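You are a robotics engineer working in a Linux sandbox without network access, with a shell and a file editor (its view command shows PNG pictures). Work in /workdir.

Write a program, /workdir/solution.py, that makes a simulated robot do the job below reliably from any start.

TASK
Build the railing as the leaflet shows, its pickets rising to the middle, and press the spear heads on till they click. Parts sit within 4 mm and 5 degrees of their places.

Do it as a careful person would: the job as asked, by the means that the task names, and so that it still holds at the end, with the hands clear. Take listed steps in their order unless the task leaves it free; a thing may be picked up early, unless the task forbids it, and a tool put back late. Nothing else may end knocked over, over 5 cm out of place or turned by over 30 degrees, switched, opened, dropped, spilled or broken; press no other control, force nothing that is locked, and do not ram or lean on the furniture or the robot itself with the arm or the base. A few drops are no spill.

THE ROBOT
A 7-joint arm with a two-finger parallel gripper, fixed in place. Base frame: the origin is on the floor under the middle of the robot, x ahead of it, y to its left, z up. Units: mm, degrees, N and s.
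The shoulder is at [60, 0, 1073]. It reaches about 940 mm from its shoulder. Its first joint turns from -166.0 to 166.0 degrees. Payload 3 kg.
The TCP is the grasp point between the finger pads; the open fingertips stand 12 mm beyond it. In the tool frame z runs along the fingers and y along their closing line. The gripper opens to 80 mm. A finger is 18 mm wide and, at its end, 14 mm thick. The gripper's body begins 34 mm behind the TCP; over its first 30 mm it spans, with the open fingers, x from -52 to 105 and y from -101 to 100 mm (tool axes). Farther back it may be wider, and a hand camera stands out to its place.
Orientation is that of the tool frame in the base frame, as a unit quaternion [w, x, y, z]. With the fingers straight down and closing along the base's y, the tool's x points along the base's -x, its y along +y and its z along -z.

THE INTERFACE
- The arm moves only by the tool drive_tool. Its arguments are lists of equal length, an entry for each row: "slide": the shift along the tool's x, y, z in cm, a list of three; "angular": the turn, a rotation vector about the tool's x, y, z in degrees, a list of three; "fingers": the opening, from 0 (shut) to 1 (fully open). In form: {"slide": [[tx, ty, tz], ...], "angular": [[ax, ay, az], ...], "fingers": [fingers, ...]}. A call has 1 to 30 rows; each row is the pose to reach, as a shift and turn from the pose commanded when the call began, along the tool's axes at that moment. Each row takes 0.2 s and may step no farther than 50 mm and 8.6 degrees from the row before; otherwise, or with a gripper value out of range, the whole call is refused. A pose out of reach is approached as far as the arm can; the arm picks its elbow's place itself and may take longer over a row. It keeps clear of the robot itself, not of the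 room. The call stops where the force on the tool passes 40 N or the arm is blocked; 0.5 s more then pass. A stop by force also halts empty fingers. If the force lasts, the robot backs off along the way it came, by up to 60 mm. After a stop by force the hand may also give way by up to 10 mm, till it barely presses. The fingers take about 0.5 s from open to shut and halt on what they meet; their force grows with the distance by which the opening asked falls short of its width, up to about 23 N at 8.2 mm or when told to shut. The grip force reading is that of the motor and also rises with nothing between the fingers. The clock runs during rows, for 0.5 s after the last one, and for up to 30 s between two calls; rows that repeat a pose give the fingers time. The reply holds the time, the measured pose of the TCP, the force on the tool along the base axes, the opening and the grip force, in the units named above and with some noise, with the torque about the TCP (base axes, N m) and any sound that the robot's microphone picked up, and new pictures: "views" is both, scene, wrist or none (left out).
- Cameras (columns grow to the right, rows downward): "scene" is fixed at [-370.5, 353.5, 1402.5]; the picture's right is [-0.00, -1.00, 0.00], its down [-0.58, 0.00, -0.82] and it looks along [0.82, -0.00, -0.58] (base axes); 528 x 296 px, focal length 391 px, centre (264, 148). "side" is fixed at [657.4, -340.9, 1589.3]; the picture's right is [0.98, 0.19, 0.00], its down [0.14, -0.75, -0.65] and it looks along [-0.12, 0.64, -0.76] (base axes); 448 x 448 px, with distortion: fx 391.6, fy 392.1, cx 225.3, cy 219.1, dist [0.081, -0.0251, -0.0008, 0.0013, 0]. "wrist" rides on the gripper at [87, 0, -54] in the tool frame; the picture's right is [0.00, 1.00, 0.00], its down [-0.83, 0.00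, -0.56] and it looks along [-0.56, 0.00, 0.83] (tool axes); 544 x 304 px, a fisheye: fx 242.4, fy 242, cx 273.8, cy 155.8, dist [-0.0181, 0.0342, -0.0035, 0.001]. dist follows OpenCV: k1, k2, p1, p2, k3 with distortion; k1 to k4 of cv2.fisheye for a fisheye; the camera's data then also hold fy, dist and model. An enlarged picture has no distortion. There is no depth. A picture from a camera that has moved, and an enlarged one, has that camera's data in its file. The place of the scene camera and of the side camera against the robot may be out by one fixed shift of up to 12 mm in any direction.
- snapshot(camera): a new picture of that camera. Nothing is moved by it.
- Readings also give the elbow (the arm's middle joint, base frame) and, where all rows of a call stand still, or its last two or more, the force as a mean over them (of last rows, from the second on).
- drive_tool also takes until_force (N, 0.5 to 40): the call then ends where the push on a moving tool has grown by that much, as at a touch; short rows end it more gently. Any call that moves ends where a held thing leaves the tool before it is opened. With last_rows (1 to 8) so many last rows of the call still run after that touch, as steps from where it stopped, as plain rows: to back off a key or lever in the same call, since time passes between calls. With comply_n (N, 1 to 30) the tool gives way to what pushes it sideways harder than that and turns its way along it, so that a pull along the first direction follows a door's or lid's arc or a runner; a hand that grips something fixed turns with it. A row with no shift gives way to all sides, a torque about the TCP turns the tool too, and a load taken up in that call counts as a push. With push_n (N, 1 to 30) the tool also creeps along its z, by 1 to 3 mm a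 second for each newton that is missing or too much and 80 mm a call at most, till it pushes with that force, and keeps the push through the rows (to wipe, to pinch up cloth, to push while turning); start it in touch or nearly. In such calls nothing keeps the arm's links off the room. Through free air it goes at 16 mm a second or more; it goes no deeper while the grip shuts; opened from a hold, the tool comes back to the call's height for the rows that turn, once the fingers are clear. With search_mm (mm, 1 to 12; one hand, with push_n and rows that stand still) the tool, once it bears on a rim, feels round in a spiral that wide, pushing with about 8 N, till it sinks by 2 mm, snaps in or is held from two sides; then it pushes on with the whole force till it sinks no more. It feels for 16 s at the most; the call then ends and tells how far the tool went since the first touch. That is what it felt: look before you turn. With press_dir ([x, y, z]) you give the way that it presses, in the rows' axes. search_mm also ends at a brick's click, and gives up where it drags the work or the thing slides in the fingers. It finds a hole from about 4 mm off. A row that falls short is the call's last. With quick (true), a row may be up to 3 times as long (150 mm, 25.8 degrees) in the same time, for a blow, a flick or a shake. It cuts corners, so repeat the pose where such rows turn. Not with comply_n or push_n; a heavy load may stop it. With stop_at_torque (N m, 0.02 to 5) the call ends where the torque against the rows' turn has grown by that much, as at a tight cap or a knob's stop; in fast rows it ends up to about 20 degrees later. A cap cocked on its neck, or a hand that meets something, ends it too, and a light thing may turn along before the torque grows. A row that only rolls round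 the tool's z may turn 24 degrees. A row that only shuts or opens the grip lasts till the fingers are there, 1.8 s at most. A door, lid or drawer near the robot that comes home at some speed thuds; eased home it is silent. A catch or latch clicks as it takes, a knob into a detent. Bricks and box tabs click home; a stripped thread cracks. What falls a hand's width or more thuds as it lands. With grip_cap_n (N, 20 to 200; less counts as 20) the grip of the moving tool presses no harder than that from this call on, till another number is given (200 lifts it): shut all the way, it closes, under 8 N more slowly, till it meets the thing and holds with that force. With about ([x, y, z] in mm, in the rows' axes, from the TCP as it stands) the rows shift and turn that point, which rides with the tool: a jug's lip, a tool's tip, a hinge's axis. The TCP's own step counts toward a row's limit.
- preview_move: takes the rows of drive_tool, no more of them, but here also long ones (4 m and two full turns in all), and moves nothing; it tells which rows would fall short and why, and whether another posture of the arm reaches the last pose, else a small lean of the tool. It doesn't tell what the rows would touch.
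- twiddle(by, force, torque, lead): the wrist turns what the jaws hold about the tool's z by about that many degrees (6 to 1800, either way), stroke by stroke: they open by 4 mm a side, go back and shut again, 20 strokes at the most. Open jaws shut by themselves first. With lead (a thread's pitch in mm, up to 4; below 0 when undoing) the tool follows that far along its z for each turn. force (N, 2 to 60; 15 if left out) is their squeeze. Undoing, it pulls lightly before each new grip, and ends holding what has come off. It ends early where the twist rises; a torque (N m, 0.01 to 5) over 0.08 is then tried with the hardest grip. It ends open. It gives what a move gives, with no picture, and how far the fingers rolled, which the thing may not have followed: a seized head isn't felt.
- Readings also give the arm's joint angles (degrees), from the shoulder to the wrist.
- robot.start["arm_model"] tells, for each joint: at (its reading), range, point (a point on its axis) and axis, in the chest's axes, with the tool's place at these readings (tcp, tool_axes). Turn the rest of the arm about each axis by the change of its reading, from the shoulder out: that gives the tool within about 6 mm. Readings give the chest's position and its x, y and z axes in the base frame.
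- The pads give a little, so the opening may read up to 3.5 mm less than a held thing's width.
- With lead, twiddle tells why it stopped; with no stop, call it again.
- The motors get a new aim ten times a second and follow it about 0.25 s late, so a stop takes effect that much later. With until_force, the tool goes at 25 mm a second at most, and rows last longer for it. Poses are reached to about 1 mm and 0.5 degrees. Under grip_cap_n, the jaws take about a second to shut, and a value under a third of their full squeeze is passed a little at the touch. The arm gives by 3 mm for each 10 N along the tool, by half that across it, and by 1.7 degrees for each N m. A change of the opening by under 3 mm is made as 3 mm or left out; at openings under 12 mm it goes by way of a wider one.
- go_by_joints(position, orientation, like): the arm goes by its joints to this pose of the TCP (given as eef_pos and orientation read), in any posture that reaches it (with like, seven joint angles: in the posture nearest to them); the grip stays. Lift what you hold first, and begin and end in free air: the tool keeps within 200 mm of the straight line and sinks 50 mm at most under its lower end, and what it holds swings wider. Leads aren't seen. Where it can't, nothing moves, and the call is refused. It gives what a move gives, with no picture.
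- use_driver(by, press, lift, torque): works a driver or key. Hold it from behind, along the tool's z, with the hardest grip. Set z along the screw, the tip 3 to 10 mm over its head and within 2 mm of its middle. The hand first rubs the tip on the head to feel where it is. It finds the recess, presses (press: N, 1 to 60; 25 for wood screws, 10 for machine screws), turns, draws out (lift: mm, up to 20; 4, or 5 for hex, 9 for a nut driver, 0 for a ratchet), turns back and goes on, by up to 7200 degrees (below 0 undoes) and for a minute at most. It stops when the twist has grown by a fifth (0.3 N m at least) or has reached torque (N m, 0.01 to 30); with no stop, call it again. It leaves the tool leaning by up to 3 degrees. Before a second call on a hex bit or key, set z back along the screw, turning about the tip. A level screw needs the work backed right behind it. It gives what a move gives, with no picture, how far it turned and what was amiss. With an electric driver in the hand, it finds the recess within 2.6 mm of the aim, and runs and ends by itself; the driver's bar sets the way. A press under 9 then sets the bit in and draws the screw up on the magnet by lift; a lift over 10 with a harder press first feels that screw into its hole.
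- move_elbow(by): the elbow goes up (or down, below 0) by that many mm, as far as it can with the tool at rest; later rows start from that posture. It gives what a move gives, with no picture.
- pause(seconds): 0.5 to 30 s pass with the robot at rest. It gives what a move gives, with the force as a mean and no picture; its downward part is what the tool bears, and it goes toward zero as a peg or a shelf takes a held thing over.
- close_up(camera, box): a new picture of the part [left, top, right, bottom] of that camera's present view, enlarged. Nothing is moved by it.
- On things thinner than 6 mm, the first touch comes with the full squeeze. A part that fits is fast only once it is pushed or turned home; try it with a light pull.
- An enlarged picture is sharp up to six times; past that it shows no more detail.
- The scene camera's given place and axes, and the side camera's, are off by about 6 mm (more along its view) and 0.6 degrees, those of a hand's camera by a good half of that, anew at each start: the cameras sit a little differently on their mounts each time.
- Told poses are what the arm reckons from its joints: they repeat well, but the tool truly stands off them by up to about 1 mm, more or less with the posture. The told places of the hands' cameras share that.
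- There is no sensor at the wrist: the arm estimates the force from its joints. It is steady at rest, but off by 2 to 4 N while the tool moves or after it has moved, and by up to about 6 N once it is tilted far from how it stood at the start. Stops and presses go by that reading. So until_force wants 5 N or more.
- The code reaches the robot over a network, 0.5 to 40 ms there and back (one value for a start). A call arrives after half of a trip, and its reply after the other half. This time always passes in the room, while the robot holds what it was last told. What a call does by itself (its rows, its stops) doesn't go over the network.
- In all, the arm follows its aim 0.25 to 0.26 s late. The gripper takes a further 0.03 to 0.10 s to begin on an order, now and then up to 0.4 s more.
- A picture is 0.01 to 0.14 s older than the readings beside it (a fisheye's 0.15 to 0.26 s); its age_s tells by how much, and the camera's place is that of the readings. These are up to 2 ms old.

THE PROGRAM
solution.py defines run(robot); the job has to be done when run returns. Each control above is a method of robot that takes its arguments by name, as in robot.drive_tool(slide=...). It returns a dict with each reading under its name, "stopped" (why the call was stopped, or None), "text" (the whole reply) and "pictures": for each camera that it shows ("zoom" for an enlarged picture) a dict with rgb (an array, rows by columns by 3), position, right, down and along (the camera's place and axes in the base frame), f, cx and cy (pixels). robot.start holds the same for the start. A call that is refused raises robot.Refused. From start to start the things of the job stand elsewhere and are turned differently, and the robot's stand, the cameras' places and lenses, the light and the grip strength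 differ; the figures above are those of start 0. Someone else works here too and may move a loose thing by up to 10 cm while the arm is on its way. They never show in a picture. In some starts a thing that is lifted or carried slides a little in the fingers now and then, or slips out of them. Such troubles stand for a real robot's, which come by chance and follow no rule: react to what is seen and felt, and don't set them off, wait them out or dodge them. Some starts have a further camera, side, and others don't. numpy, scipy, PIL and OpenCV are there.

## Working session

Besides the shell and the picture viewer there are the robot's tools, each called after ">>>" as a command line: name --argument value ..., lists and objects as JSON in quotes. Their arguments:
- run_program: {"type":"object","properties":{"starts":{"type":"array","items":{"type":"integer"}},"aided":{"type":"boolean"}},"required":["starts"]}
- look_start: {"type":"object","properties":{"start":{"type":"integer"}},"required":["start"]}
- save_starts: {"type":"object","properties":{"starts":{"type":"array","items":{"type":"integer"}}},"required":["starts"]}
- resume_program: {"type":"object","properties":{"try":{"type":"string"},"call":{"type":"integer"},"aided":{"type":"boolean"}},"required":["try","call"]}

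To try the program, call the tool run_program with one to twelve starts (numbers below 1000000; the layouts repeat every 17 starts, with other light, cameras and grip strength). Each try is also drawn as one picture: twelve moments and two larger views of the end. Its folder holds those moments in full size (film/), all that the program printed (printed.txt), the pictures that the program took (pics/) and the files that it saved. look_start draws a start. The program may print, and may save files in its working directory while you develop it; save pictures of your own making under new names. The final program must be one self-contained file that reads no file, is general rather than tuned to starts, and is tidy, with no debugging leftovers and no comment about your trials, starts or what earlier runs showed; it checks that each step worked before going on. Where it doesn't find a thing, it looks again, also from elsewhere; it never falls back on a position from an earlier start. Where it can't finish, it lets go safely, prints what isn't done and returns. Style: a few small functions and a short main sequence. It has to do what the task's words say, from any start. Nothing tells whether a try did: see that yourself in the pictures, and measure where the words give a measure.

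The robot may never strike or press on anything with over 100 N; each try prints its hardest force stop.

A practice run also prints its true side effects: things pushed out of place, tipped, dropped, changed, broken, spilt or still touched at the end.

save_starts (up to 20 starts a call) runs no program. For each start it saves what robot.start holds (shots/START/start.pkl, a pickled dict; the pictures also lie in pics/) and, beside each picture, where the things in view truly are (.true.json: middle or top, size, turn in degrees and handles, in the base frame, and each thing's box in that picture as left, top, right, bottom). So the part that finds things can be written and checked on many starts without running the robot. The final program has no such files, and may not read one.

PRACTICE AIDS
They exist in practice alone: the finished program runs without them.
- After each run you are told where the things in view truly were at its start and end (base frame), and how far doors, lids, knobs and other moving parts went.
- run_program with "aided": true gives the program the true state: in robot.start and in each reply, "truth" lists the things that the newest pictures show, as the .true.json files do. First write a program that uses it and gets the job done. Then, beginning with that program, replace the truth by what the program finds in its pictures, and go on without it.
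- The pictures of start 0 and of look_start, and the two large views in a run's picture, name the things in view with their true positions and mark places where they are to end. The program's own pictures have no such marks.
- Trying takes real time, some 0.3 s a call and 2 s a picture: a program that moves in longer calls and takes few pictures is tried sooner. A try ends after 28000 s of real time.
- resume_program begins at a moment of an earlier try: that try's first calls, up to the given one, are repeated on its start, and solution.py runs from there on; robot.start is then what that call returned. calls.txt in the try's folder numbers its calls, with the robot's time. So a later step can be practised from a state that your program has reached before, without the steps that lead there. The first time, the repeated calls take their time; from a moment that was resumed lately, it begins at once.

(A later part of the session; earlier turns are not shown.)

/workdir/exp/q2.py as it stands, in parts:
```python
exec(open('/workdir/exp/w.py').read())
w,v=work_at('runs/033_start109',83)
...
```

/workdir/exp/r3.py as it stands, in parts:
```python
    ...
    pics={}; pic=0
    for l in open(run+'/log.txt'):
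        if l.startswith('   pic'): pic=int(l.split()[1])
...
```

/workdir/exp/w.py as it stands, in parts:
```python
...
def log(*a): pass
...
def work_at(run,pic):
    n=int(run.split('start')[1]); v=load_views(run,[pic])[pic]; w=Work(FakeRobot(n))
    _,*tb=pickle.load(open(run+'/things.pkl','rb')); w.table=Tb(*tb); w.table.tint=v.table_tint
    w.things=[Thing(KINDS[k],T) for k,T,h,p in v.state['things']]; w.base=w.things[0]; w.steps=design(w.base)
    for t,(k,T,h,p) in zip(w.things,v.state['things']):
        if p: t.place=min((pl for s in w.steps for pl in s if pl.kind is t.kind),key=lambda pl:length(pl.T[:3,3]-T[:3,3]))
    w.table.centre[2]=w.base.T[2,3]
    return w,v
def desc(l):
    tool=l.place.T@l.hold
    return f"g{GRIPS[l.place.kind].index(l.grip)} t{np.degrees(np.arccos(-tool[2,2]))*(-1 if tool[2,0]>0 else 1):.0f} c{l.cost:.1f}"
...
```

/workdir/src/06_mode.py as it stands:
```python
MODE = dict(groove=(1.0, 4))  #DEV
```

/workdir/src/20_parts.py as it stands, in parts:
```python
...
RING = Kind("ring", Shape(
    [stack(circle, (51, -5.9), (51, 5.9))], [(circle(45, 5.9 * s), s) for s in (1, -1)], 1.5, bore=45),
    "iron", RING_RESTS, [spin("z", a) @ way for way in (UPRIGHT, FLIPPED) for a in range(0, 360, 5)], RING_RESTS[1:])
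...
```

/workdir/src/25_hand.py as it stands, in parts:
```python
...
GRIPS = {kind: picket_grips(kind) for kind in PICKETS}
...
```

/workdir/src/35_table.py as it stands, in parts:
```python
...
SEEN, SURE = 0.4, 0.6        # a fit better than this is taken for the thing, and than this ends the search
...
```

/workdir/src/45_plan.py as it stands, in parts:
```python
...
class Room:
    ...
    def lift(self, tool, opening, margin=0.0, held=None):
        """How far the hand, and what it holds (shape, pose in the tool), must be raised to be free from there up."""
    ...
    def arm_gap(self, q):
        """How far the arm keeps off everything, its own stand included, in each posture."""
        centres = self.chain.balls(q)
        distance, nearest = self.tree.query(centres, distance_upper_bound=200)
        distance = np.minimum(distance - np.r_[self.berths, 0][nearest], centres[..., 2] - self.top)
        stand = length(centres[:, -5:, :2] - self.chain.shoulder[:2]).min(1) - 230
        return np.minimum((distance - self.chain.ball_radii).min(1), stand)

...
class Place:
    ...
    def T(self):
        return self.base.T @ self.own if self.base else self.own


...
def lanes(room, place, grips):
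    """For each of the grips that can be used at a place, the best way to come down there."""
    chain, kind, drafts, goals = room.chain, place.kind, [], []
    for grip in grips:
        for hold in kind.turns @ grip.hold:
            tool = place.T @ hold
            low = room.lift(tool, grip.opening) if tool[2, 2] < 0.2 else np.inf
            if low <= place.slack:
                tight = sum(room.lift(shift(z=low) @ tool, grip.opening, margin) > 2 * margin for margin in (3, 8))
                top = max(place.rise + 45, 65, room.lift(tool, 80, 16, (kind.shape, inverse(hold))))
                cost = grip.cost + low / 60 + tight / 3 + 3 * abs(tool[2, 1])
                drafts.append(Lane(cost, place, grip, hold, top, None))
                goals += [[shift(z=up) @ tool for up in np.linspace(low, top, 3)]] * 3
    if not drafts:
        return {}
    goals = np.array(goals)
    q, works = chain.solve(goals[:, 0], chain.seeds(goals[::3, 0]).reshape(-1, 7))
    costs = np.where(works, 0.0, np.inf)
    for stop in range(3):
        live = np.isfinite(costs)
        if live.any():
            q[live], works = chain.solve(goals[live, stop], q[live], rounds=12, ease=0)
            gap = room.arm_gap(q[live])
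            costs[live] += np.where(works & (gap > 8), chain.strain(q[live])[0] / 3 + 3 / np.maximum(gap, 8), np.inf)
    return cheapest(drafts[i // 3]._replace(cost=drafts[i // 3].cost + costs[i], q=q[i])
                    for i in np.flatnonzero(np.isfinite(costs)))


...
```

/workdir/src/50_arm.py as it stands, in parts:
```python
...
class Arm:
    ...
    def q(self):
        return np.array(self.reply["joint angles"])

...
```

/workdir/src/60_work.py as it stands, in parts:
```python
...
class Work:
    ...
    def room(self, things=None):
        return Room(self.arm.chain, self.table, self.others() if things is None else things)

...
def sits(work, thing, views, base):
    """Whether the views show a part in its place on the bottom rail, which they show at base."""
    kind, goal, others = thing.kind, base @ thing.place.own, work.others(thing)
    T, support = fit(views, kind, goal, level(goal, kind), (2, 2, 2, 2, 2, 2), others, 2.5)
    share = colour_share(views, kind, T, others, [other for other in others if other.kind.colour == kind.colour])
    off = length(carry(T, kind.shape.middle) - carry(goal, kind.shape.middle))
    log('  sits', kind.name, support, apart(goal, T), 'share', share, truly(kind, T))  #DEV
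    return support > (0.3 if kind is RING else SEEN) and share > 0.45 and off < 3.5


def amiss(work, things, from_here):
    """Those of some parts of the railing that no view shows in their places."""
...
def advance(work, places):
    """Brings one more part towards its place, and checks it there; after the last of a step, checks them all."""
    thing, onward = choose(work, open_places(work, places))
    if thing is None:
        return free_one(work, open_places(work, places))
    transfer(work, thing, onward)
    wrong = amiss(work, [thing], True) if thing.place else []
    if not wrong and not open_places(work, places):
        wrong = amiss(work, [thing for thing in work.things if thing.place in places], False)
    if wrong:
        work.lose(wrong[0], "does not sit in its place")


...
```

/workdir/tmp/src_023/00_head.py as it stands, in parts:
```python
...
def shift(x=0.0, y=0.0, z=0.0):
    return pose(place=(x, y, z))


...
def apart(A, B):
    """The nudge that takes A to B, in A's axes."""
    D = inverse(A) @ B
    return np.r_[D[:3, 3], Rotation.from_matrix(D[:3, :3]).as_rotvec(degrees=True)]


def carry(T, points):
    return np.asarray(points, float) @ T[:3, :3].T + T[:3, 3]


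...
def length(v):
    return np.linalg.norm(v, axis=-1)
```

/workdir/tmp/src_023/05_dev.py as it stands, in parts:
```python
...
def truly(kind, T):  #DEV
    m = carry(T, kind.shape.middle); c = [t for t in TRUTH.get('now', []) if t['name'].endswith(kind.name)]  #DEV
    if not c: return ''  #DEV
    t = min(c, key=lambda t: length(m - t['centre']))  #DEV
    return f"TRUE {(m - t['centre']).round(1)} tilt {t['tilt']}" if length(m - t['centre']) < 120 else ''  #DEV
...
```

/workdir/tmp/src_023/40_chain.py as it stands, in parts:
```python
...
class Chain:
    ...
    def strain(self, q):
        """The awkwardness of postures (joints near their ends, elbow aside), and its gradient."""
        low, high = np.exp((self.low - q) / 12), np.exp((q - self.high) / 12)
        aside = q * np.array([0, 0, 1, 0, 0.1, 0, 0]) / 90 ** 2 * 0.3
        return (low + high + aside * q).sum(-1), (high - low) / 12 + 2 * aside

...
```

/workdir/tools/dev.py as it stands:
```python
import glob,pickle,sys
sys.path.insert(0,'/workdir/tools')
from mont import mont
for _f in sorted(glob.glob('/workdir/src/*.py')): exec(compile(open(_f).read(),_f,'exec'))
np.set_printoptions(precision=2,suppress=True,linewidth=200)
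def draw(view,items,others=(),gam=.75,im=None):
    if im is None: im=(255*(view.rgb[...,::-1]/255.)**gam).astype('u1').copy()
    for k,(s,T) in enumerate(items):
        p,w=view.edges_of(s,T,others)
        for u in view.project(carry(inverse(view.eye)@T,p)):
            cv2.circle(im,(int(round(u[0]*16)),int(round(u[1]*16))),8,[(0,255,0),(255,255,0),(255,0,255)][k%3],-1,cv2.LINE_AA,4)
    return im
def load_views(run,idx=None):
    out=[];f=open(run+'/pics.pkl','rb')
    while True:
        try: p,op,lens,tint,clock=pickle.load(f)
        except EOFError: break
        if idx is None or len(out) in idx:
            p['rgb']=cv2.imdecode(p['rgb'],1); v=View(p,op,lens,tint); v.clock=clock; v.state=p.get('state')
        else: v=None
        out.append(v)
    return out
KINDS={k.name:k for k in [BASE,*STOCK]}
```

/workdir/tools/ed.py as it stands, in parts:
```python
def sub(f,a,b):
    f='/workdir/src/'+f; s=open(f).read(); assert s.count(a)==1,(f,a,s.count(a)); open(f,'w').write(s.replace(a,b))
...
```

```bash
cd /workdir; export OMP_NUM_THREADS=1 OPENBLAS_NUM_THREADS=1
cat > exp/r5.py <<'E'
exec(open('/workdir/exp/w.py').read())
src=open('/workdir/src/45_plan.py').read()
def firstpic(run):
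    n=None
    for l in open(run+'/log.txt'):
        if l.startswith('   pic'): n=int(l.split()[1])
        if l.startswith('transfer ring') and n: return n
for run in sorted(glob.glob('runs/033*')+glob.glob('runs/024*')):
    p=firstpic(run)
    if p is None: continue
    w,v=work_at(run,p)
    for W in (60,15,8):
        exec(src.replace('low / 60',f'low / {W}'))
        out=[]
        for pl in w.steps[3]:
            ls=lanes(w.room(),pl,GRIPS[RING][:1])
            for l in ls.values():
                tool=pl.T@l.hold; room=w.room(); low=room.lift(tool,23)
                m=max([m for m in np.arange(0,9,.5) if room.lift(shift(z=low)@tool,23,m)<=2*m+1e-6])
                out.append(f"{desc(l)} low{low:.0f} m{m} gap{room.arm_gap(l.q[None])[0]:.0f} s{room.chain.strain(l.q[None])[0][0]:.1f}")
        print(run[5:],W,' | '.join(out),flush=True)
E
timeout 550 python exp/r5.py
```

```text
024_start100 60 g0 t10 c0.3 low9 m8.5 gap279 s0.0 | g0 t10 c0.6 low29 m8.5 gap267 s0.0 | g0 t-10 c0.6 low29 m8.5 gap268 s0.0 | g0 t-10 c0.3 low9 m8.5 gap280 s0.0
024_start100 15 g0 t-60 c0.5 low0 m3.5 gap146 s0.0 | g0 t-5 c1.9 low21 m8.5 gap265 s0.1 | g0 t-5 c1.9 low21 m8.5 gap265 s0.0 | g0 t-60 c0.5 low0 m3.5 gap146 s0.0
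024_start100 8 g0 t-60 c0.5 low0 m3.5 gap146 s0.0 | g0 t-5 c3.1 low21 m8.5 gap265 s0.1 | g0 t-5 c3.1 low21 m8.5 gap265 s0.0 | g0 t-60 c0.5 low0 m3.5 gap146 s0.0
024_start101 60 g0 t10 c0.3 low9 m8.5 gap242 s0.0 | g0 t10 c0.6 low29 m8.5 gap254 s0.0 | g0 t-10 c0.6 low29 m8.5 gap305 s0.0 | g0 t-10 c0.3 low9 m8.5 gap337 s0.0
024_start101 15 g0 t-75 c0.5 low0 m5.0 gap126 s0.0 | g0 t-5 c2.1 low21 m8.5 gap259 s0.3 | g0 t-5 c1.8 low21 m8.5 gap296 s0.0 | g0 t-65 c0.6 low0 m5.0 gap139 s0.2
024_start101 8 g0 t-75 c0.5 low0 m5.0 gap126 s0.0 | g0 t-5 c3.3 low21 m8.5 gap259 s0.3 | g0 t-5 c3.1 low21 m8.5 gap296 s0.0 | g0 t-65 c0.6 low0 m5.0 gap139 s0.2
024_start102 60 g0 t10 c0.3 low9 m8.5 gap247 s0.0 | g0 t10 c0.6 low29 m8.5 gap230 s0.0 | g0 t-10 c0.6 low29 m8.5 gap221 s0.1 | g0 t-10 c0.3 low9 m8.5 gap229 s0.0
024_start102 15 g0 t-65 c0.5 low0 m5.0 gap139 s0.0 | g0 t-5 c1.9 low21 m8.5 gap226 s0.1 | g0 t-5 c1.9 low21 m8.5 gap219 s0.1 | g0 t-70 c0.5 low0 m5.0 gap133 s0.0
024_start102 8 g0 t-65 c0.5 low0 m5.0 gap139 s0.0 | g0 t-5 c3.1 low21 m8.5 gap226 s0.1 | g0 t-5 c3.1 low21 m8.5 gap219 s0.1 | g0 t-70 c0.5 low0 m5.0 gap133 s0.0
024_start103 60 g0 t10 c0.3 low9 m8.5 gap374 s0.0 | g0 t10 c0.6 low29 m8.5 gap360 s0.0 | g0 t-10 c0.6 low29 m8.5 gap348 s0.0 | g0 t-10 c0.3 low9 m8.5 gap352 s0.0
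024_start103 15 g0 t65 c0.6 low0 m5.0 gap139 s0.1 | g0 t-5 c1.9 low21 m8.5 gap357 s0.0 | g0 t-5 c1.8 low21 m8.5 gap348 s0.0 | g0 t-65 c0.5 low0 m5.0 gap140 s0.0
024_start103 8 g0 t65 c0.6 low0 m5.0 gap139 s0.1 | g0 t-5 c3.1 low21 m8.5 gap357 s0.0 | g0 t0 c3.1 low18 m0.0 gap348 s0.0 | g0 t-65 c0.5 low0 m5.0 gap140 s0.0
024_start104 60 g0 t10 c0.3 low9 m8.5 gap278 s0.0 | g0 t10 c0.6 low29 m8.5 gap342 s0.0 | g0 t0 c0.8 low35 m8.5 gap397 s0.2 | g0 t-15 c0.8 low32 m8.5 gap371 s0.2
024_start104 15 g0 t10 c0.7 low9 m8.5 gap278 s0.0 | g0 t-5 c1.9 low21 m8.5 gap362 s0.1 | g0 t-0 c2.1 low18 m0.0 gap397 s0.2 | g0 t-15 c2.4 low32 m8.5 gap371 s0.2
024_start104 8 g0 t10 c1.3 low9 m8.5 gap278 s0.0 | g0 t0 c3.1 low18 m0.0 gap382 s0.1 | g0 t-0 c3.2 low18 m0.0 gap397 s0.2 | g0 t-10 c4.1 low29 m8.5 gap374 s0.6
024_start105 60 g0 t10 c0.3 low9 m8.5 gap279 s0.0 | g0 t10 c0.6 low29 m8.5 gap275 s0.0 | g0 t-10 c0.6 low29 m8.5 gap292 s0.0 | g0 t-10 c0.3 low9 m8.5 gap310 s0.0
024_start105 15 g0 t-65 c0.5 low0 m5.0 gap140 s0.0 | g0 t-5 c1.9 low21 m8.5 gap275 s0.1 | g0 t-5 c1.8 low21 m8.5 gap287 s0.0 | g0 t-65 c0.5 low0 m5.0 gap139 s0.0
024_start105 8 g0 t-65 c0.5 low0 m5.0 gap140 s0.0 | g0 t-5 c3.1 low21 m8.5 gap275 s0.1 | g0 t-5 c3.1 low21 m8.5 gap287 s0.0 | g0 t-65 c0.5 low0 m5.0 gap139 s0.0
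024_start106 60 g0 t10 c0.3 low9 m8.5 gap266 s0.0 | g0 t10 c0.6 low29 m8.5 gap263 s0.0 | g0 t-10 c0.6 low29 m8.5 gap282 s0.0 | g0 t-10 c0.3 low9 m8.5 gap301 s0.0
024_start106 15 g0 t-65 c0.5 low0 m5.0 gap140 s0.0 | g0 t-5 c1.9 low21 m8.5 gap264 s0.1 | g0 t-5 c1.8 low21 m8.5 gap277 s0.0 | g0 t-65 c0.5 low0 m5.0 gap139 s0.0
024_start106 8 g0 t-65 c0.5 low0 m5.0 gap140 s0.0 | g0 t-5 c3.2 low21 m8.5 gap264 s0.1 | g0 t-5 c3.1 low21 m8.5 gap277 s0.0 | g0 t-65 c0.5 low0 m5.0 gap139 s0.0
024_start107 60 g0 t10 c0.3 low9 m8.5 gap374 s0.0 | g0 t10 c0.6 low29 m8.5 gap379 s0.0 | g0 t-10 c0.6 low29 m8.5 gap341 s0.0 | g0 t-10 c0.3 low9 m8.5 gap334 s0.0
024_start107 15 g0 t10 c0.7 low9 m8.5 gap374 s0.0 | g0 t-5 c1.9 low21 m8.5 gap372 s0.0 | g0 t-5 c1.8 low21 m8.5 gap344 s0.0 | g0 t-65 c0.5 low0 m5.0 gap139 s0.0
024_start107 8 g0 t10 c1.3 low9 m8.5 gap374 s0.0 | g0 t-5 c3.1 low21 m8.5 gap372 s0.0 | g0 t-5 c3.1 low21 m8.5 gap344 s0.0 | g0 t-65 c0.5 low0 m5.0 gap139 s0.0
033_start108 60 g0 t10 c0.3 low9 m8.5 gap248 s0.0 | g0 t10 c0.6 low29 m8.5 gap311 s0.0 | g0 t5 c0.7 low32 m8.5 gap396 s0.2 | g0 t-10 c0.7 low29 m8.5 gap374 s0.1
033_start108 15 g0 t10 c0.7 low9 m8.5 gap248 s0.0 | g0 t-5 c1.9 low21 m8.5 gap331 s0.1 | g0 t-5 c1.9 low21 m8.5 gap396 s0.1 | g0 t-5 c2.0 low21 m8.5 gap376 s0.3
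033_start108 8 g0 t10 c1.3 low9 m8.5 gap248 s0.0 | g0 t0 c3.1 low18 m0.0 gap351 s0.1 | g0 t-0 c3.1 low18 m0.0 gap397 s0.0 | g0 t-5 c3.2 low21 m8.5 gap376 s0.3
033_start109 60 g0 t10 c0.3 low9 m8.5 gap348 s0.0 | g0 t10 c0.6 low29 m8.5 gap335 s0.0 | g0 t-10 c0.6 low29 m8.5 gap328 s0.0 | g0 t-10 c0.3 low9 m8.5 gap335 s0.0
033_start109 15 g0 t-65 c0.5 low0 m5.0 gap139 s0.1 | g0 t-5 c1.9 low21 m8.5 gap332 s0.1 | g0 t-5 c1.8 low21 m8.5 gap327 s0.0 | g0 t-65 c0.5 low0 m5.0 gap139 s0.0
033_start109 8 g0 t-65 c0.5 low0 m5.0 gap139 s0.1 | g0 t-5 c3.1 low21 m8.5 gap332 s0.1 | g0 t-5 c3.1 low21 m8.5 gap327 s0.0 | g0 t-65 c0.5 low0 m5.0 gap139 s0.0
033_start110 60 g0 t10 c0.3 low9 m8.5 gap251 s0.0 | g0 t10 c0.6 low29 m8.5 gap256 s0.0 | g0 t-10 c0.6 low29 m8.5 gap294 s0.0 | g0 t-10 c0.3 low9 m8.5 gap320 s0.0
033_start110 15 g0 t-70 c0.5 low0 m5.0 gap133 s0.0 | g0 t-5 c2.0 low21 m8.5 gap259 s0.2 | g0 t-5 c1.8 low21 m8.5 gap286 s0.0 | g0 t-65 c0.5 low0 m5.0 gap139 s0.1
033_start110 8 g0 t-70 c0.5 low0 m5.0 gap133 s0.0 | g0 t-5 c3.2 low21 m8.5 gap259 s0.2 | g0 t-5 c3.1 low21 m8.5 gap286 s0.0 | g0 t-65 c0.5 low0 m5.0 gap139 s0.1
033_start112 60 g0 t10 c0.3 low9 m8.5 gap371 s0.0 | g0 t10 c0.6 low29 m8.5 gap360 s0.0 | g0 t-10 c0.6 low29 m8.5 gap356 s0.0 | g0 t-10 c0.3 low9 m8.5 gap364 s0.0
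033_start112 15 g0 t65 c0.5 low0 m5.0 gap140 s0.1 | g0 t-5 c1.9 low21 m8.5 gap357 s0.1 | g0 t-5 c1.8 low21 m8.5 gap354 s0.0 | g0 t-65 c0.5 low0 m5.0 gap139 s0.1
033_start112 8 g0 t65 c0.5 low0 m5.0 gap140 s0.1 | g0 t-5 c3.1 low21 m8.5 gap357 s0.1 | g0 t-5 c3.1 low21 m8.5 gap354 s0.0 | g0 t-65 c0.5 low0 m5.0 gap139 s0.1
033_start113 60 g0 t10 c0.3 low9 m8.5 gap314 s0.0 | g0 t10 c0.6 low29 m8.5 gap377 s0.0 | g0 t5 c1.3 low41 m8.5 gap396 s0.4 | g0 t-25 c1.2 low35 m5.0 gap141 s0.2
033_start113 15 g0 t10 c0.7 low9 m8.5 gap314 s0.0 | g0 t-5 c1.9 low21 m8.5 gap396 s0.1 | g0 t5 c3.4 low41 m8.5 gap396 s0.4 | g0 t-25 c2.9 low35 m5.0 gap141 s0.2
033_start113 8 g0 t10 c1.3 low9 m8.5 gap314 s0.0 | g0 t-5 c3.1 low21 m8.5 gap396 s0.1 | g0 t5 c5.8 low41 m8.5 gap396 s0.4 | g0 t-20 c4.9 low33 m7.5 gap148 s0.4
033_start114 60 g0 t10 c0.3 low9 m8.5 gap367 s0.0 | g0 t10 c0.6 low29 m8.5 gap358 s0.0 | g0 t-10 c0.6 low29 m8.5 gap362 s0.0 | g0 t-10 c0.3 low9 m8.5 gap373 s0.0
033_start114 15 g0 t-65 c0.5 low0 m5.0 gap139 s0.1 | g0 t-5 c1.9 low21 m8.5 gap357 s0.1 | g0 t-5 c1.8 low21 m8.5 gap359 s0.0 | g0 t-65 c0.5 low0 m5.0 gap140 s0.1
033_start114 8 g0 t-65 c0.5 low0 m5.0 gap139 s0.1 | g0 t-5 c3.1 low21 m8.5 gap357 s0.1 | g0 t0 c3.1 low18 m0.0 gap357 s0.0 | g0 t-65 c0.5 low0 m5.0 gap140 s0.1
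033_start115 60 g0 t10 c0.3 low9 m8.5 gap262 s0.0 | g0 t10 c0.6 low29 m8.5 gap324 s0.0 | g0 t0 c0.9 low35 m8.5 gap397 s0.2 | g0 t-15 c0.8 low32 m8.5 gap371 s0.2
033_start115 15 g0 t10 c0.7 low9 m8.5 gap262 s0.0 | g0 t-5 c2.0 low21 m8.5 gap344 s0.2 | g0 t-5 c1.9 low21 m8.5 gap396 s0.2 | g0 t-10 c2.3 low29 m8.5 gap374 s0.3
033_start115 8 g0 t-65 c0.9 low0 m5.0 gap140 s0.3 | g0 t0 c3.2 low18 m0.0 gap364 s0.2 | g0 t-0 c3.1 low18 m0.0 gap397 s0.1 | g0 t-5 c3.5 low21 m8.5 gap362 s0.7
```

```bash
cd /workdir; cp -r src tmp/src_033; cat > /tmp/e.py <<'E'
exec(open('/workdir/tools/ed.py').read())
sub('45_plan.py',"""                cost = grip.cost + low / 60 + tight / 3 + 3 * abs(tool[2, 1])
""","""                drop = (low / 20) ** 2 if kind is RING else low / 60        # no picket guides a ring down
                cost = grip.cost + drop + tight / 3 + 3 * abs(tool[2, 1])
""")
sub('60_work.py',"""    off = length(carry(T, kind.shape.middle) - carry(goal, kind.shape.middle))
    log('  sits', kind.name, support, apart(goal, T), 'share', share, truly(kind, T))  #DEV
    return support > (0.3 if kind is RING else SEEN) and share > 0.45 and off < 3.5
""","""    middle, off = carry(goal, kind.shape.middle), carry(T - goal, kind.shape.middle)
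    sights = np.array([view.eye[:3, 3] for view in views]) - middle
    across = (length(np.cross(sights, off)) / length(sights)).max()
    log('  sits', kind.name, support, apart(goal, T), 'share', share, 'across', across, truly(kind, T))  #DEV
    return support > (0.3 if kind is RING else SEEN) and share > 0.45 and across < 3.5 and length(off) < 7
""")
sub('60_work.py',"""    wrong = amiss(work, [thing], True) if thing.place else []
""","""    wrong = amiss(work, [thing], thing.kind is not RING) if thing.place else []
""")
E
python /tmp/e.py; echo "MODE = dict()  #DEV" > src/06_mode.py; bash tools/build.sh; cat src/10_shape.py src/35_table.py src/40_chain.py src/55_survey.py
```

```text
1845 solution.py
# ---------------------------------------------------------------- shapes

CROSSWISE = [[1, 2], [0, 2], [0, 1]]        # for each axis, the other two


def box(x0, x1, y0, y1, z0, z1):
    return np.array(list(itertools.product((x0, x1), (y0, y1), (z0, z1))), float)


def square(width, z, x=0.0):
    return np.array([(x + i * width / 2, j * width / 2, z) for i, j in ((1, 1), (-1, 1), (-1, -1), (1, -1))])


def circle(width, z, x=0.0, y=0.0, corners=32):
    a = np.arange(corners) * 2 * np.pi / corners
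    return np.c_[x + width / 2 * np.cos(a), y + width / 2 * np.sin(a), np.full(corners, z)]


def stack(section, *levels):
    return np.vstack([section(width, z) for width, z in levels])


class Shape:
    """A thing made of convex solids, with outlines (corners, facing along z) drawn on it.

    points lie on its edges, skin all over it, core inside it (outside a bore along z) and halo round it.
    """

    def __init__(self, solids, outlines=(), step=2.0, bore=0.0):
        self.solids, self.corners, self.step, self.planes, edges, faces = solids, np.vstack(solids), step, [], [], []
        for corners in solids:
            hull = ConvexHull(corners)
            faces += [strewn(triangle, 2 * step) for triangle in corners[hull.simplices]]
            self.planes.append(np.unique(hull.equations.round(4), axis=0))
            for i, (face, neighbours) in enumerate(zip(hull.simplices, hull.neighbors)):
                for k, j in enumerate(neighbours):
                    if j > i and hull.equations[i, :3] @ hull.equations[j, :3] < 0.9999:
                        edges.append((*corners[np.delete(face, k)], *hull.equations[[i, j], :3]))
        for corners, facing in outlines:
            edges += [(a, b, (0, 0, facing), (0, 0, 0)) for a, b in zip(corners, np.roll(corners, 1, 0))]
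        rows, dense = [], []
        for a, b, one, other in edges:
            count = max(1, round(min(length(b - a) / step, 3 * np.sqrt(length(b - a) / step))))
            rows += [(a + (b - a) * (k + 0.5) / count, (b - a) / length(b - a), one, other) for k in range(count)]
            dense.append(np.linspace(a, b, 2 + int(length(b - a) / step)))
        self.points, self.ways, self.one, self.other = np.array(rows, float).transpose(1, 0, 2)
        self.sharp = np.sum(self.one * self.other, 1) < 0.9
        self.low, self.high = self.corners.min(0), self.corners.max(0)
        self.middle, self.radius = (self.low + self.high) / 2, length(self.high - self.low) / 2
        cloud = np.random.default_rng(0).uniform(self.low - 8 * step, self.high + 8 * step, (20000, 3))
        depth = np.maximum(self.gap(cloud), bore / 2 - length(cloud[:, :2]))
        self.core, self.halo = cloud[depth < -0.4 * step], cloud[(depth > 3 * step) & (depth < 7 * step)]
        self.skin = np.vstack([thinned(np.vstack([self.corners, *dense]), 2 * step),
                               thinned(np.vstack(faces), min(4 * step, 12))])

    def hides(self, eye, points):
        """Which of the points lie behind this thing, seen from the eye."""
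        hidden = np.zeros(len(points), bool)
        for planes in self.planes:
            out = planes[:, :3] @ eye + planes[:, 3] + 0.15
            rate = (points - eye) @ planes[:, :3].T
            cross = -out / np.where(abs(rate) < 1e-9, 1e-9, rate)
            enter = np.where(rate < 0, cross, 0).max(1)
            hidden |= np.maximum(enter, 0) < np.where(rate >= 0, cross, 1).min(1).clip(max=1)
        return hidden

    def lift_over(self, points, up, margins):
        """How far this thing must go along up to be clear of the points by their margins, and to stay so."""
        lift = 0.0
        for planes in self.planes:
            rate = planes[:, :3] @ up + 1e-9
            cross = (points @ planes[:, :3].T + planes[:, 3] - margins[:, None]) / rate
            last, first = cross[:, rate < 0].min(1), cross[:, rate > 0].max(1)
            lift = last[last > first].max(initial=lift)
        return lift

    def gap(self, points):
        """How far each point lies outside this thing, at the least."""
        return np.min([(points @ planes[:, :3].T + planes[:, 3]).max(-1) for planes in self.planes], 0)


def strewn(triangle, spacing):
    """Points all over a triangle, no further apart than spacing."""
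    n = 1 + int(length(triangle - np.roll(triangle, 1, 0)).max() / spacing)
    i, j = np.triu_indices(n + 1)
    return np.c_[i, j - i, n - j] @ triangle / n


def thinned(points, cell):
    return points[np.unique(np.floor(points / cell), axis=0, return_index=True)[1]]


# ---------------------------------------------------------------- the table and what is on it

SEEN, SURE = 0.4, 0.6        # a fit better than this is taken for the thing, and than this ends the search
STOCK = {LEAFLET: 1, STAND: 1, SHORT: 2, MEDIUM: 2, LONG: 1, CHANNEL: 1, FLAT: 1, RING: 4, CRADLES: 1, TRESTLE: 1,
         COLLAR: 3, SPEAR: 5}


class Thing:
    """Something on the table; unpacks as its shape and its pose."""

    def __init__(self, kind, T, place=None, doubtful=False):
        self.kind, self.T, self.place, self.doubtful = kind, T, place, doubtful

    def __iter__(self):
        return iter((self.kind.shape, self.T))

    @property
    def middle(self):
        return carry(self.T, self.kind.shape.middle)

    @property
    def corners(self):
        return carry(self.T, self.kind.shape.corners)


class Table:
    """The table top as the views show it round a point near its middle: height, tint and outline.

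    failed holds the things that were thought to lie on it, but could not be picked up.
    """

    def __init__(self, views, near):
        self.failed, heights = [], near[2] + np.arange(-150, 151, 5)
        details = {view: view.detail() for view in views[:5]}
        self.centre = max((np.array([*near[:2], z]) for z in heights), key=lambda at: self.accord(details, at))
        corner = self.centre - (200, 200, 0)
        patch = np.concatenate([view.flattened(np.dstack([tints(view.rgb), view.outside([])]), corner, 5, 80)
                                for view in views]).reshape(-1, 4)
        self.tint = np.median(patch[patch[:, 3] == 1, :3], 0)
        for view in views:
            view.table_tint = self.tint
        origin, cell, size = self.centre - (1000, 1000, 0), 5, 400
        top = colour_map(views, [view.weighted("table", view.outside([])) for view in views], origin, cell, size) > 0.5
        top = cv2.morphologyEx(np.uint8(top), cv2.MORPH_OPEN, np.ones((3, 3)))
        _, patches, stats, _ = cv2.connectedComponentsWithStats(top)
        middle, sides, angle = cv2.minAreaRect(cv2.findNonZero(np.uint8(patches == 1 + stats[1:, 4].argmax())))
        self.T = shift(*origin) @ shift(*np.array(middle) * cell) @ spin("z", angle)
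        self.half = np.array(sides) * cell / 2

    @staticmethod
    def accord(details, centre):
        """How well the details of some views agree on what lies in the level plane through centre."""
        layers = np.array([view.flattened(detail, centre - (400, 400, 0), 4, 200) for view, detail in details.items()])
        return np.sum(layers.sum(0) ** 2) / (np.sum(layers ** 2) + 1e-6)

    def mask(self, view):
        """The pixels of a view that have the table top behind them."""
        top = carry(self.T, np.mgrid[-1:1:40j, -1:1:40j, :1].reshape(3, -1).T * (*self.half - 10, 0))
        top = carry(inverse(view.eye), top + (0, 0, self.centre[2] - self.T[2, 3]))
        outline = cv2.convexHull(view.project(top[top[:, 2] > 50]).round().astype(np.int32))
        return cv2.fillConvexPoly(np.zeros(view.size[::-1], np.float32), outline, 1)

    def inset(self, points):
        """How far within the table's outline the points lie."""
        return np.min(self.half - abs(carry(inverse(self.T), points)[..., :2]), -1)


def lens_by_pads(views):
    """The camera's pose in the tool's axes, shifted so that it sees the finger pads where they are."""
    pairs = [(view, *pad_edges(view.opening)) for view in views]
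    shifts = np.array(list(itertools.product(np.arange(-14, 15.0), repeat=3)))
    score = np.hstack([sum(view.match(view.tool, points, ways, part @ view.tool[:3, :3].T)
                           for view, points, ways in pairs) for part in np.split(shifts, 29)])
    seen = inverse(LENS) @ shift(*shifts[score.argmax()])
    x, _ = settle(pairs, lambda x: [seen @ shift(*x)] * len(pairs), (2, 2, 2), (1, 0.7, 0.5, 0.3, 0.3))
    return inverse(seen @ shift(*x))


def lens_by_rail(views, lens, T):
    """The camera's pose, turned so that the views agree on the bottom rail near T; that rail; how well they do."""
    pairs = shown_edges(views, BASE.shape, T, [])
    tools = np.array([inverse(view.tool) @ T for view, _, _ in pairs])
    x, support = settle(pairs, lambda x: inverse(lens) @ nudge(x[:6]) @ tools @ nudge((*x[6:9], 0, 0, x[9])),
                        (0.03, 0.03, 0.03, 0.5, 0.5, 0.5, 20, 20, 20, 5), (10, 8, 6, 4, 3, 2, 1.5, 1, 1, 0.7, 0.7, 0.5))
    return inverse(nudge(x[:6])) @ lens, T @ nudge((*x[6:9], 0, 0, x[9])), support


def clash(kind, T, things, share=0.15):
    """Whether a thing at T would stand where one of the things is."""
    core = carry(T, kind.shape.core[:200])
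    return any(np.mean(shape.gap(carry(inverse(U), core)) < 0) > share for shape, U in things)


def masks_for(views, table, kind, things):
    """For each view, the pixels over the table that show neither a thing's outline nor one that looks like a kind."""
    similar = [thing for thing in things if kind.colour in (thing.kind.colour, "wood") or thing.kind is LEAFLET
               or (kind.colour, thing.kind.colour) == ("brass", "wood")]
    brush = np.ones((5, 5))
    outlines = [cv2.morphologyEx(cv2.dilate(view.outside(things), brush), cv2.MORPH_GRADIENT, brush) for view in views]
    return [view.outside(similar) * table.mask(view) * (1 - outline) for view, outline in zip(views, outlines)]


def guesses(views, table, kind, rests, things):
    """Rough poses, best first, of things of a kind that rest on the table."""
    masks = masks_for(views, table, kind, things)
    spots = [entry for rest in rests for entry in spot(views, masks, kind, rest, table.centre, 650)]
    return [T for _, T in sorted(spots, key=lambda entry: -entry[0]) if table.inset(level(T, kind)[:3, 3]) > 0]


def measure(views, kind, T, things, play, sliding=False):
    """The pose of a thing that rests within play of T, or if sliding further along its length, and how well it fits."""
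    seeing = [view for view in views if view.holds(view.pixels(T, kind.shape.middle), -50)]
    lengthwise = max(play, min(50, sliding * kind.shape.radius / 1.6))
    span = np.array([lengthwise, play, 0.3, 0.1, 0.1, min(15, np.degrees(2 * play / kind.shape.radius))])
    return search(seeing, kind, T, level(T, kind), span, things, trust=-0.05 if sliding else 0.07)


def both_ways(kind, T):
    """A pose on the table and, for a thing with two unlike ends, the same turned end for end."""
    frame = level(T, kind)
    return [T, frame @ spin("z", 180) @ inverse(frame) @ T][:1 + (kind in POINTED)]


def least_support(kind):
    return 0.25 if kind.colour in ("wood", "paper") else SEEN


def resting(views, table, kind, rests, things, count):
    """Fits (pose, support) of things of a kind that rest on the table, till count of them are sure."""
    fits, tried, solid = [], 0, [thing for thing in things if thing.kind.colour != "wood"]
    for T in guesses(views, table, kind, rests, things):
        sure = [(kind.shape, U) for U, support in fits if support > SURE]
        if tried < 2 * (count + len(rests)) and len(sure) < count and not clash(kind, T, solid + sure):
            tried, play = tried + 1, max(6.0, 4 * kind.shape.step)
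            fits += [measure(views, kind, U, things, play, sliding=True) for U in both_ways(kind, T)]
    return fits


def refits(views, kind, T, things):
    """Fits (pose, support) of a thing in any attitude whose place and long axis are roughly those of T."""
    shape, fits = kind.shape, []
    long = (shape.high - shape.low == max(shape.high - shape.low)) & (kind is not RING)
    span = np.r_[np.where(long, min(24, shape.radius / 3), 4), np.where(long, 45, 0)]
    seeing = [view for view in views if view.holds(view.pixels(T, shape.middle), -50)]
    frames = [T @ shift(*shape.middle) @ spin("x", angle) for angle in range(0, 360, 15)]
    for frame in [max(frames, key=lambda frame: frame[2, 2])] if long[0] else frames[::12][:1 + (kind in POINTED)]:
        T = fit(seeing, kind, frame @ shift(*-shape.middle), frame, (5, 5, 5, 10, 10, 10), things, 5)[0]
        T, support = search(seeing, kind, T, T @ shift(*shape.middle), span, things, least=3, trust=0)
        shown = sum(view.open_to(T, shape.core[:100], things).mean() for view in seeing)
        fits.append((T, support * min(1.0, shown)))
    return fits


def askew(views, table, kind, things, count, centre, radius):
    """Fits of fallen things of a kind, in any attitude and within radius of centre, till count of them are sure."""
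    rough, fits, sure = [], [], 0
    for T in tumble(views, masks_for(views, table, kind, things), kind, centre, radius):
        if len(rough) < (3 if sure >= count else 8) and not clash(kind, T, [*things, *rough], 0.3):
            rough.append((kind.shape, T))
            fits += refits(views, kind, T, things)
            sure += fits[-1][1] > SURE
    return fits


def find(views, table, kind, things, count, fallen):
    """Up to count more things of a kind: as they were laid out, or if fallen in any way. Failed ones count for less."""
    failed = [thing for thing in table.failed if thing.kind is kind]

    def merit(T, support):
        return SEEN + (support - SEEN) / 2 ** sum(clash(kind, T, [thing]) for thing in failed)

    rests = kind.rests if fallen else [] if kind in PICKETS else kind.rests[:1]
    fits = resting(views, table, kind, rests, things, count + bool(failed)) if rests else []
    log('find', kind.name, count, np.array([support for _, support in fits]))  #DEV
    fits = [(T, merit(T, support), merit(T, support) > SURE and kind not in PICKETS) for T, support in fits]
    if fallen and kind in GRIPS and sum(support > SURE + 0.1 and sure for _, support, sure in fits) < count:
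        fits += [(T, merit(T, support) - 0.04, False)
                 for T, support in askew(views, table, kind, things, count + bool(failed), table.centre, 650)]
        log('askew', kind.name, np.array([support for _, support, _ in fits]))  #DEV
    found, solid = [], [thing for thing in things if thing.kind.colour != "wood"]
    for T, support, sure in sorted(fits, key=lambda entry: -entry[1]):
        if support > least_support(kind) and len(found) < count and not clash(kind, T, solid + found):
            found.append(Thing(kind, T, doubtful=fallen and kind in GRIPS and not sure))
            log('  found', kind.name, support, sure, carry(T, kind.shape.middle), np.degrees(np.arccos(T[2, 2] * .99999)), truly(kind, T))  #DEV
    return found


def pickets_in(stand, views, things):
    """The missing pickets that are in their stand, with the lengths that go best with the tips shown."""
    wanted = [kind for kind in PICKETS for _ in range(missing(kind, things))]
    slots = [stand.T @ shift(x, 0, 5) for x in SLOTS]
    fits = [fit(views, SHORT, T, T, (2, 2, 0.3, 0.5, 0.5, 1), things, 3) for T in slots
            if not clash(SHORT, T, [thing for thing in things if thing is not stand])]
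    poses = [T for T, support in sorted(fits, key=lambda entry: -entry[1]) if support > SEEN][:len(wanted)]
    marks = [np.cumsum([tip_shown(views, kind, T, things) - 0.5 for kind in PICKETS]) for T in poses]
    log('slots', np.array([support for _, support in fits]), np.array(marks))  #DEV
    kinds = max(itertools.permutations(wanted, len(poses)),
                key=lambda kinds: sum(mark[PICKETS.index(kind)] for mark, kind in zip(marks, kinds)))
    return [Thing(kind, T) for kind, T in zip(kinds, poses)]


def tip_shown(views, kind, T, things):
    """The share of the edges of a picket's last 19 mm that the views show."""
    shown, count = 0.0, 3
    for view, points, ways in shown_edges(views, kind.shape, T, things):
        tip = points[:, 2] > kind.shape.high[2] - 19
        if tip.any():
            miss, clear = view.nearest_edge(*view.lines(inverse(view.eye) @ T, points[tip], ways[tip]), 1.5)
            shown, count = shown + clear @ (abs(miss) < 1.5), count + tip.sum()
    return shown / count


def missing(kind, things):
    return STOCK[kind] - sum(thing.kind is kind for thing in things)


def take_stock(views, table, things, fallen):
    """Adds to the things those that are missing and that the views show; if fallen, in any attitude."""
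    for kind in STOCK:
        if kind is PICKETS[0]:
            things += [found for stand in things if stand.kind is STAND for found in pickets_in(stand, views, things)]
        if missing(kind, things):
            things += find(views, table, kind, things, missing(kind, things), fallen)


def first_sight(views, pad_views, near):
    """The camera's true pose in the hand, the table and the bottom rail, or None without that rail."""
    lens = lens_by_pads(pad_views)
    for view in views:
        view.eye = view.tool @ lens
    table = Table(views, near)
    for T in guesses(views, table, BASE, BASE.rests, [])[:5]:
        T = search(views, BASE, T, level(T, BASE), np.array([14, 6, 14, 0.1, 0.1, 1.5]), [])[0]
        true_lens, T, support = lens_by_rail(views, lens, T)
        log('rail', [support])  #DEV
        if support > 0.6:
            for view in views:
                view.eye = view.tool @ true_lens
            table.centre[2] = T[2, 3]
            return true_lens, table, Thing(BASE, T)
    return None


# ---------------------------------------------------------------- kinematics

class Chain:
    """The arm's kinematics, for many postures at once."""

    def __init__(self, start):
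        model = start["arm_model"]
        chest = pose(np.array(start["chest axes"]).T, start["chest position"])
        self.at = np.array(model["at"])
        self.low, self.high = np.array(model["range"]).T
        self.low[[1, 3]] = -40, 32        # neither leant back nor stretched out
        self.points = carry(chest, model["point"])
        self.axes = np.array(model["axis"]) @ chest[:3, :3].T
        self.axes /= length(self.axes)[:, None]
        self.twists = np.zeros((7, 4, 4))
        self.twists[:, :3, :3] = np.cross(np.eye(3), self.axes[:, None])
        self.twists[:, :3, 3] = np.cross(self.points, self.axes)
        self.tool = chest @ pose(Rotation.from_matrix(np.array(model["tool_axes"]).T).as_matrix(), model["tcp"])
        self.shoulder = self.points[0]
        elbow, wrist, forearm, side = self.points[3], self.points[4], self.axes[4], self.axes[5]
        balls = ([(3, elbow + s * self.axes[3], 62) for s in (-45, 45)]
                 + [(4, wrist - back * forearm + out * side, radius) for back, out, radius in
                    ((300, 0, 62), (220, 0, 62), (175, 45, 52), (120, 80, 38), (65, 90, 42), (0, 65, 65))]
                 + [(5, wrist, 60)] + [(5, carry(self.tool, (0, 0, z)), 58) for z in (-237, -197)]
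                 + [(6, carry(self.tool, (0, 0, -140)), 50), (6, carry(self.tool, (0, -60, -125)), 32)])
        self.ball_links, self.ball_centres, self.ball_radii = map(np.array, zip(*balls))

    def links(self, q):
        """How each link has moved from the model's posture."""
        angles = np.radians(q - self.at)[..., None, None]
        turns = np.eye(4) + np.sin(angles) * self.twists + (1 - np.cos(angles)) * (self.twists @ self.twists)
        return np.stack(list(itertools.accumulate(turns.swapaxes(0, 1), np.matmul)), 1)

    def tools(self, q):
        return self.links(q)[:, -1] @ self.tool

    def balls(self, q):
        """The centres of balls that fill the arm from its elbow to its hand."""
        links = self.links(q)[:, self.ball_links]
        return np.einsum("njab,jb->nja", links[..., :3, :3], self.ball_centres) + links[..., :3, 3]

    def strain(self, q):
        """The awkwardness of postures (joints near their ends, elbow aside), and its gradient."""
        low, high = np.exp((self.low - q) / 12), np.exp((q - self.high) / 12)
        aside = q * np.array([0, 0, 1, 0, 0.1, 0, 0]) / 90 ** 2 * 0.3
        return (low + high + aside * q).sum(-1), (high - low) / 12 + 2 * aside

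    def solve(self, goals, q, rounds=45, ease=1500.0):
        """Postures that reach the goal poses, found from the postures q, and which of them do."""
        q = np.array(q, float)
        for k in range(rounds):
            links = self.links(q)
            tool = links[:, -1] @ self.tool
            axes = np.einsum("njab,jb->nja", links[..., :3, :3], self.axes)
            points = np.einsum("njab,jb->nja", links[..., :3, :3], self.points) + links[..., :3, 3]
            J = np.radians(np.concatenate([np.cross(axes, tool[:, None, :3, 3] - points), 200 * axes], 2))
            turn = Rotation.from_matrix(goals[:, :3, :3] @ tool[:, :3, :3].transpose(0, 2, 1)).as_rotvec()
            miss = np.c_[goals[:, :3, 3] - tool[:, :3, 3], 200 * turn]
            drift = -self.strain(q)[1] * ease * (k < rounds - 8)
            drift /= np.maximum(1, abs(drift).max(1, keepdims=True) / 4)
            damping = (0.002 + 0.003 * length(miss))[:, None, None] * np.eye(6)
            wanted = miss - np.einsum("nja,nj->na", J, drift)
            step = drift + (J @ np.linalg.solve(J.transpose(0, 2, 1) @ J + damping, wanted[..., None]))[..., 0]
            q = np.clip(q + step / np.maximum(1, abs(step).max(1, keepdims=True) / 20), self.low + 1, self.high - 1)
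        return q, length(miss) < 0.5

    def seeds(self, goals):
        """For each goal, postures to search from: the wrist straight, or turned to either side."""
        bearing = heading((goals[:, :3, 3] - self.shoulder).T)
        found = []
        for swing, elbow, twist in ((0, 0, 0), (-20, 25, 100), (20, -25, -100)):
            q = np.tile([0.0, 20, elbow, 110, twist, 50, 0], (len(goals), 1))
            q[:, 0] = bearing + swing
            off = self.tools(q)[:, :3, :3].transpose(0, 2, 1) @ goals[:, :3, :3]
            roll = np.degrees(np.arctan2(off[:, 1, 0] - off[:, 0, 1], off[:, 0, 0] + off[:, 1, 1]))
            middle = (self.low[6] + self.high[6]) / 2
            q[:, 6] = np.clip(middle + wrap(roll - middle), self.low[6] + 10, self.high[6] - 10)
            found.append(q)
        return np.stack(found, 1)


def work_point(arm):
    """A point near the middle of the work: where the scene camera looks, at about a table's height."""
    camera = arm.robot.start["pictures"]["scene"]
    eye, along = np.array(camera["position"]), np.array(camera["along"])
    return eye + along * (arm.chain.shoulder[2] - 330 - eye[2]) / along[2]


def lookouts(arm, turn=0.0):
    """Postures high over the table from which the camera covers it: a near row and a far row."""
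    shoulder = arm.chain.shoulder
    ahead = heading(work_point(arm) - shoulder) + turn
    rows = [(420, a, 0, 0) for a in (-36, -18, 0, 18, 36)] + [(640, a, 38, 180) for a in (28, 9, -9, -28)]
    goals = np.array([hand_pose(carry(shift(*shoulder) @ spin("z", ahead + a), (r, 0, 150)), ahead + a, tilt, roll)
                      for r, a, tilt, roll in rows])
    return arm.chain.solve(goals, arm.chain.seeds(goals)[:, 0])[0]
```

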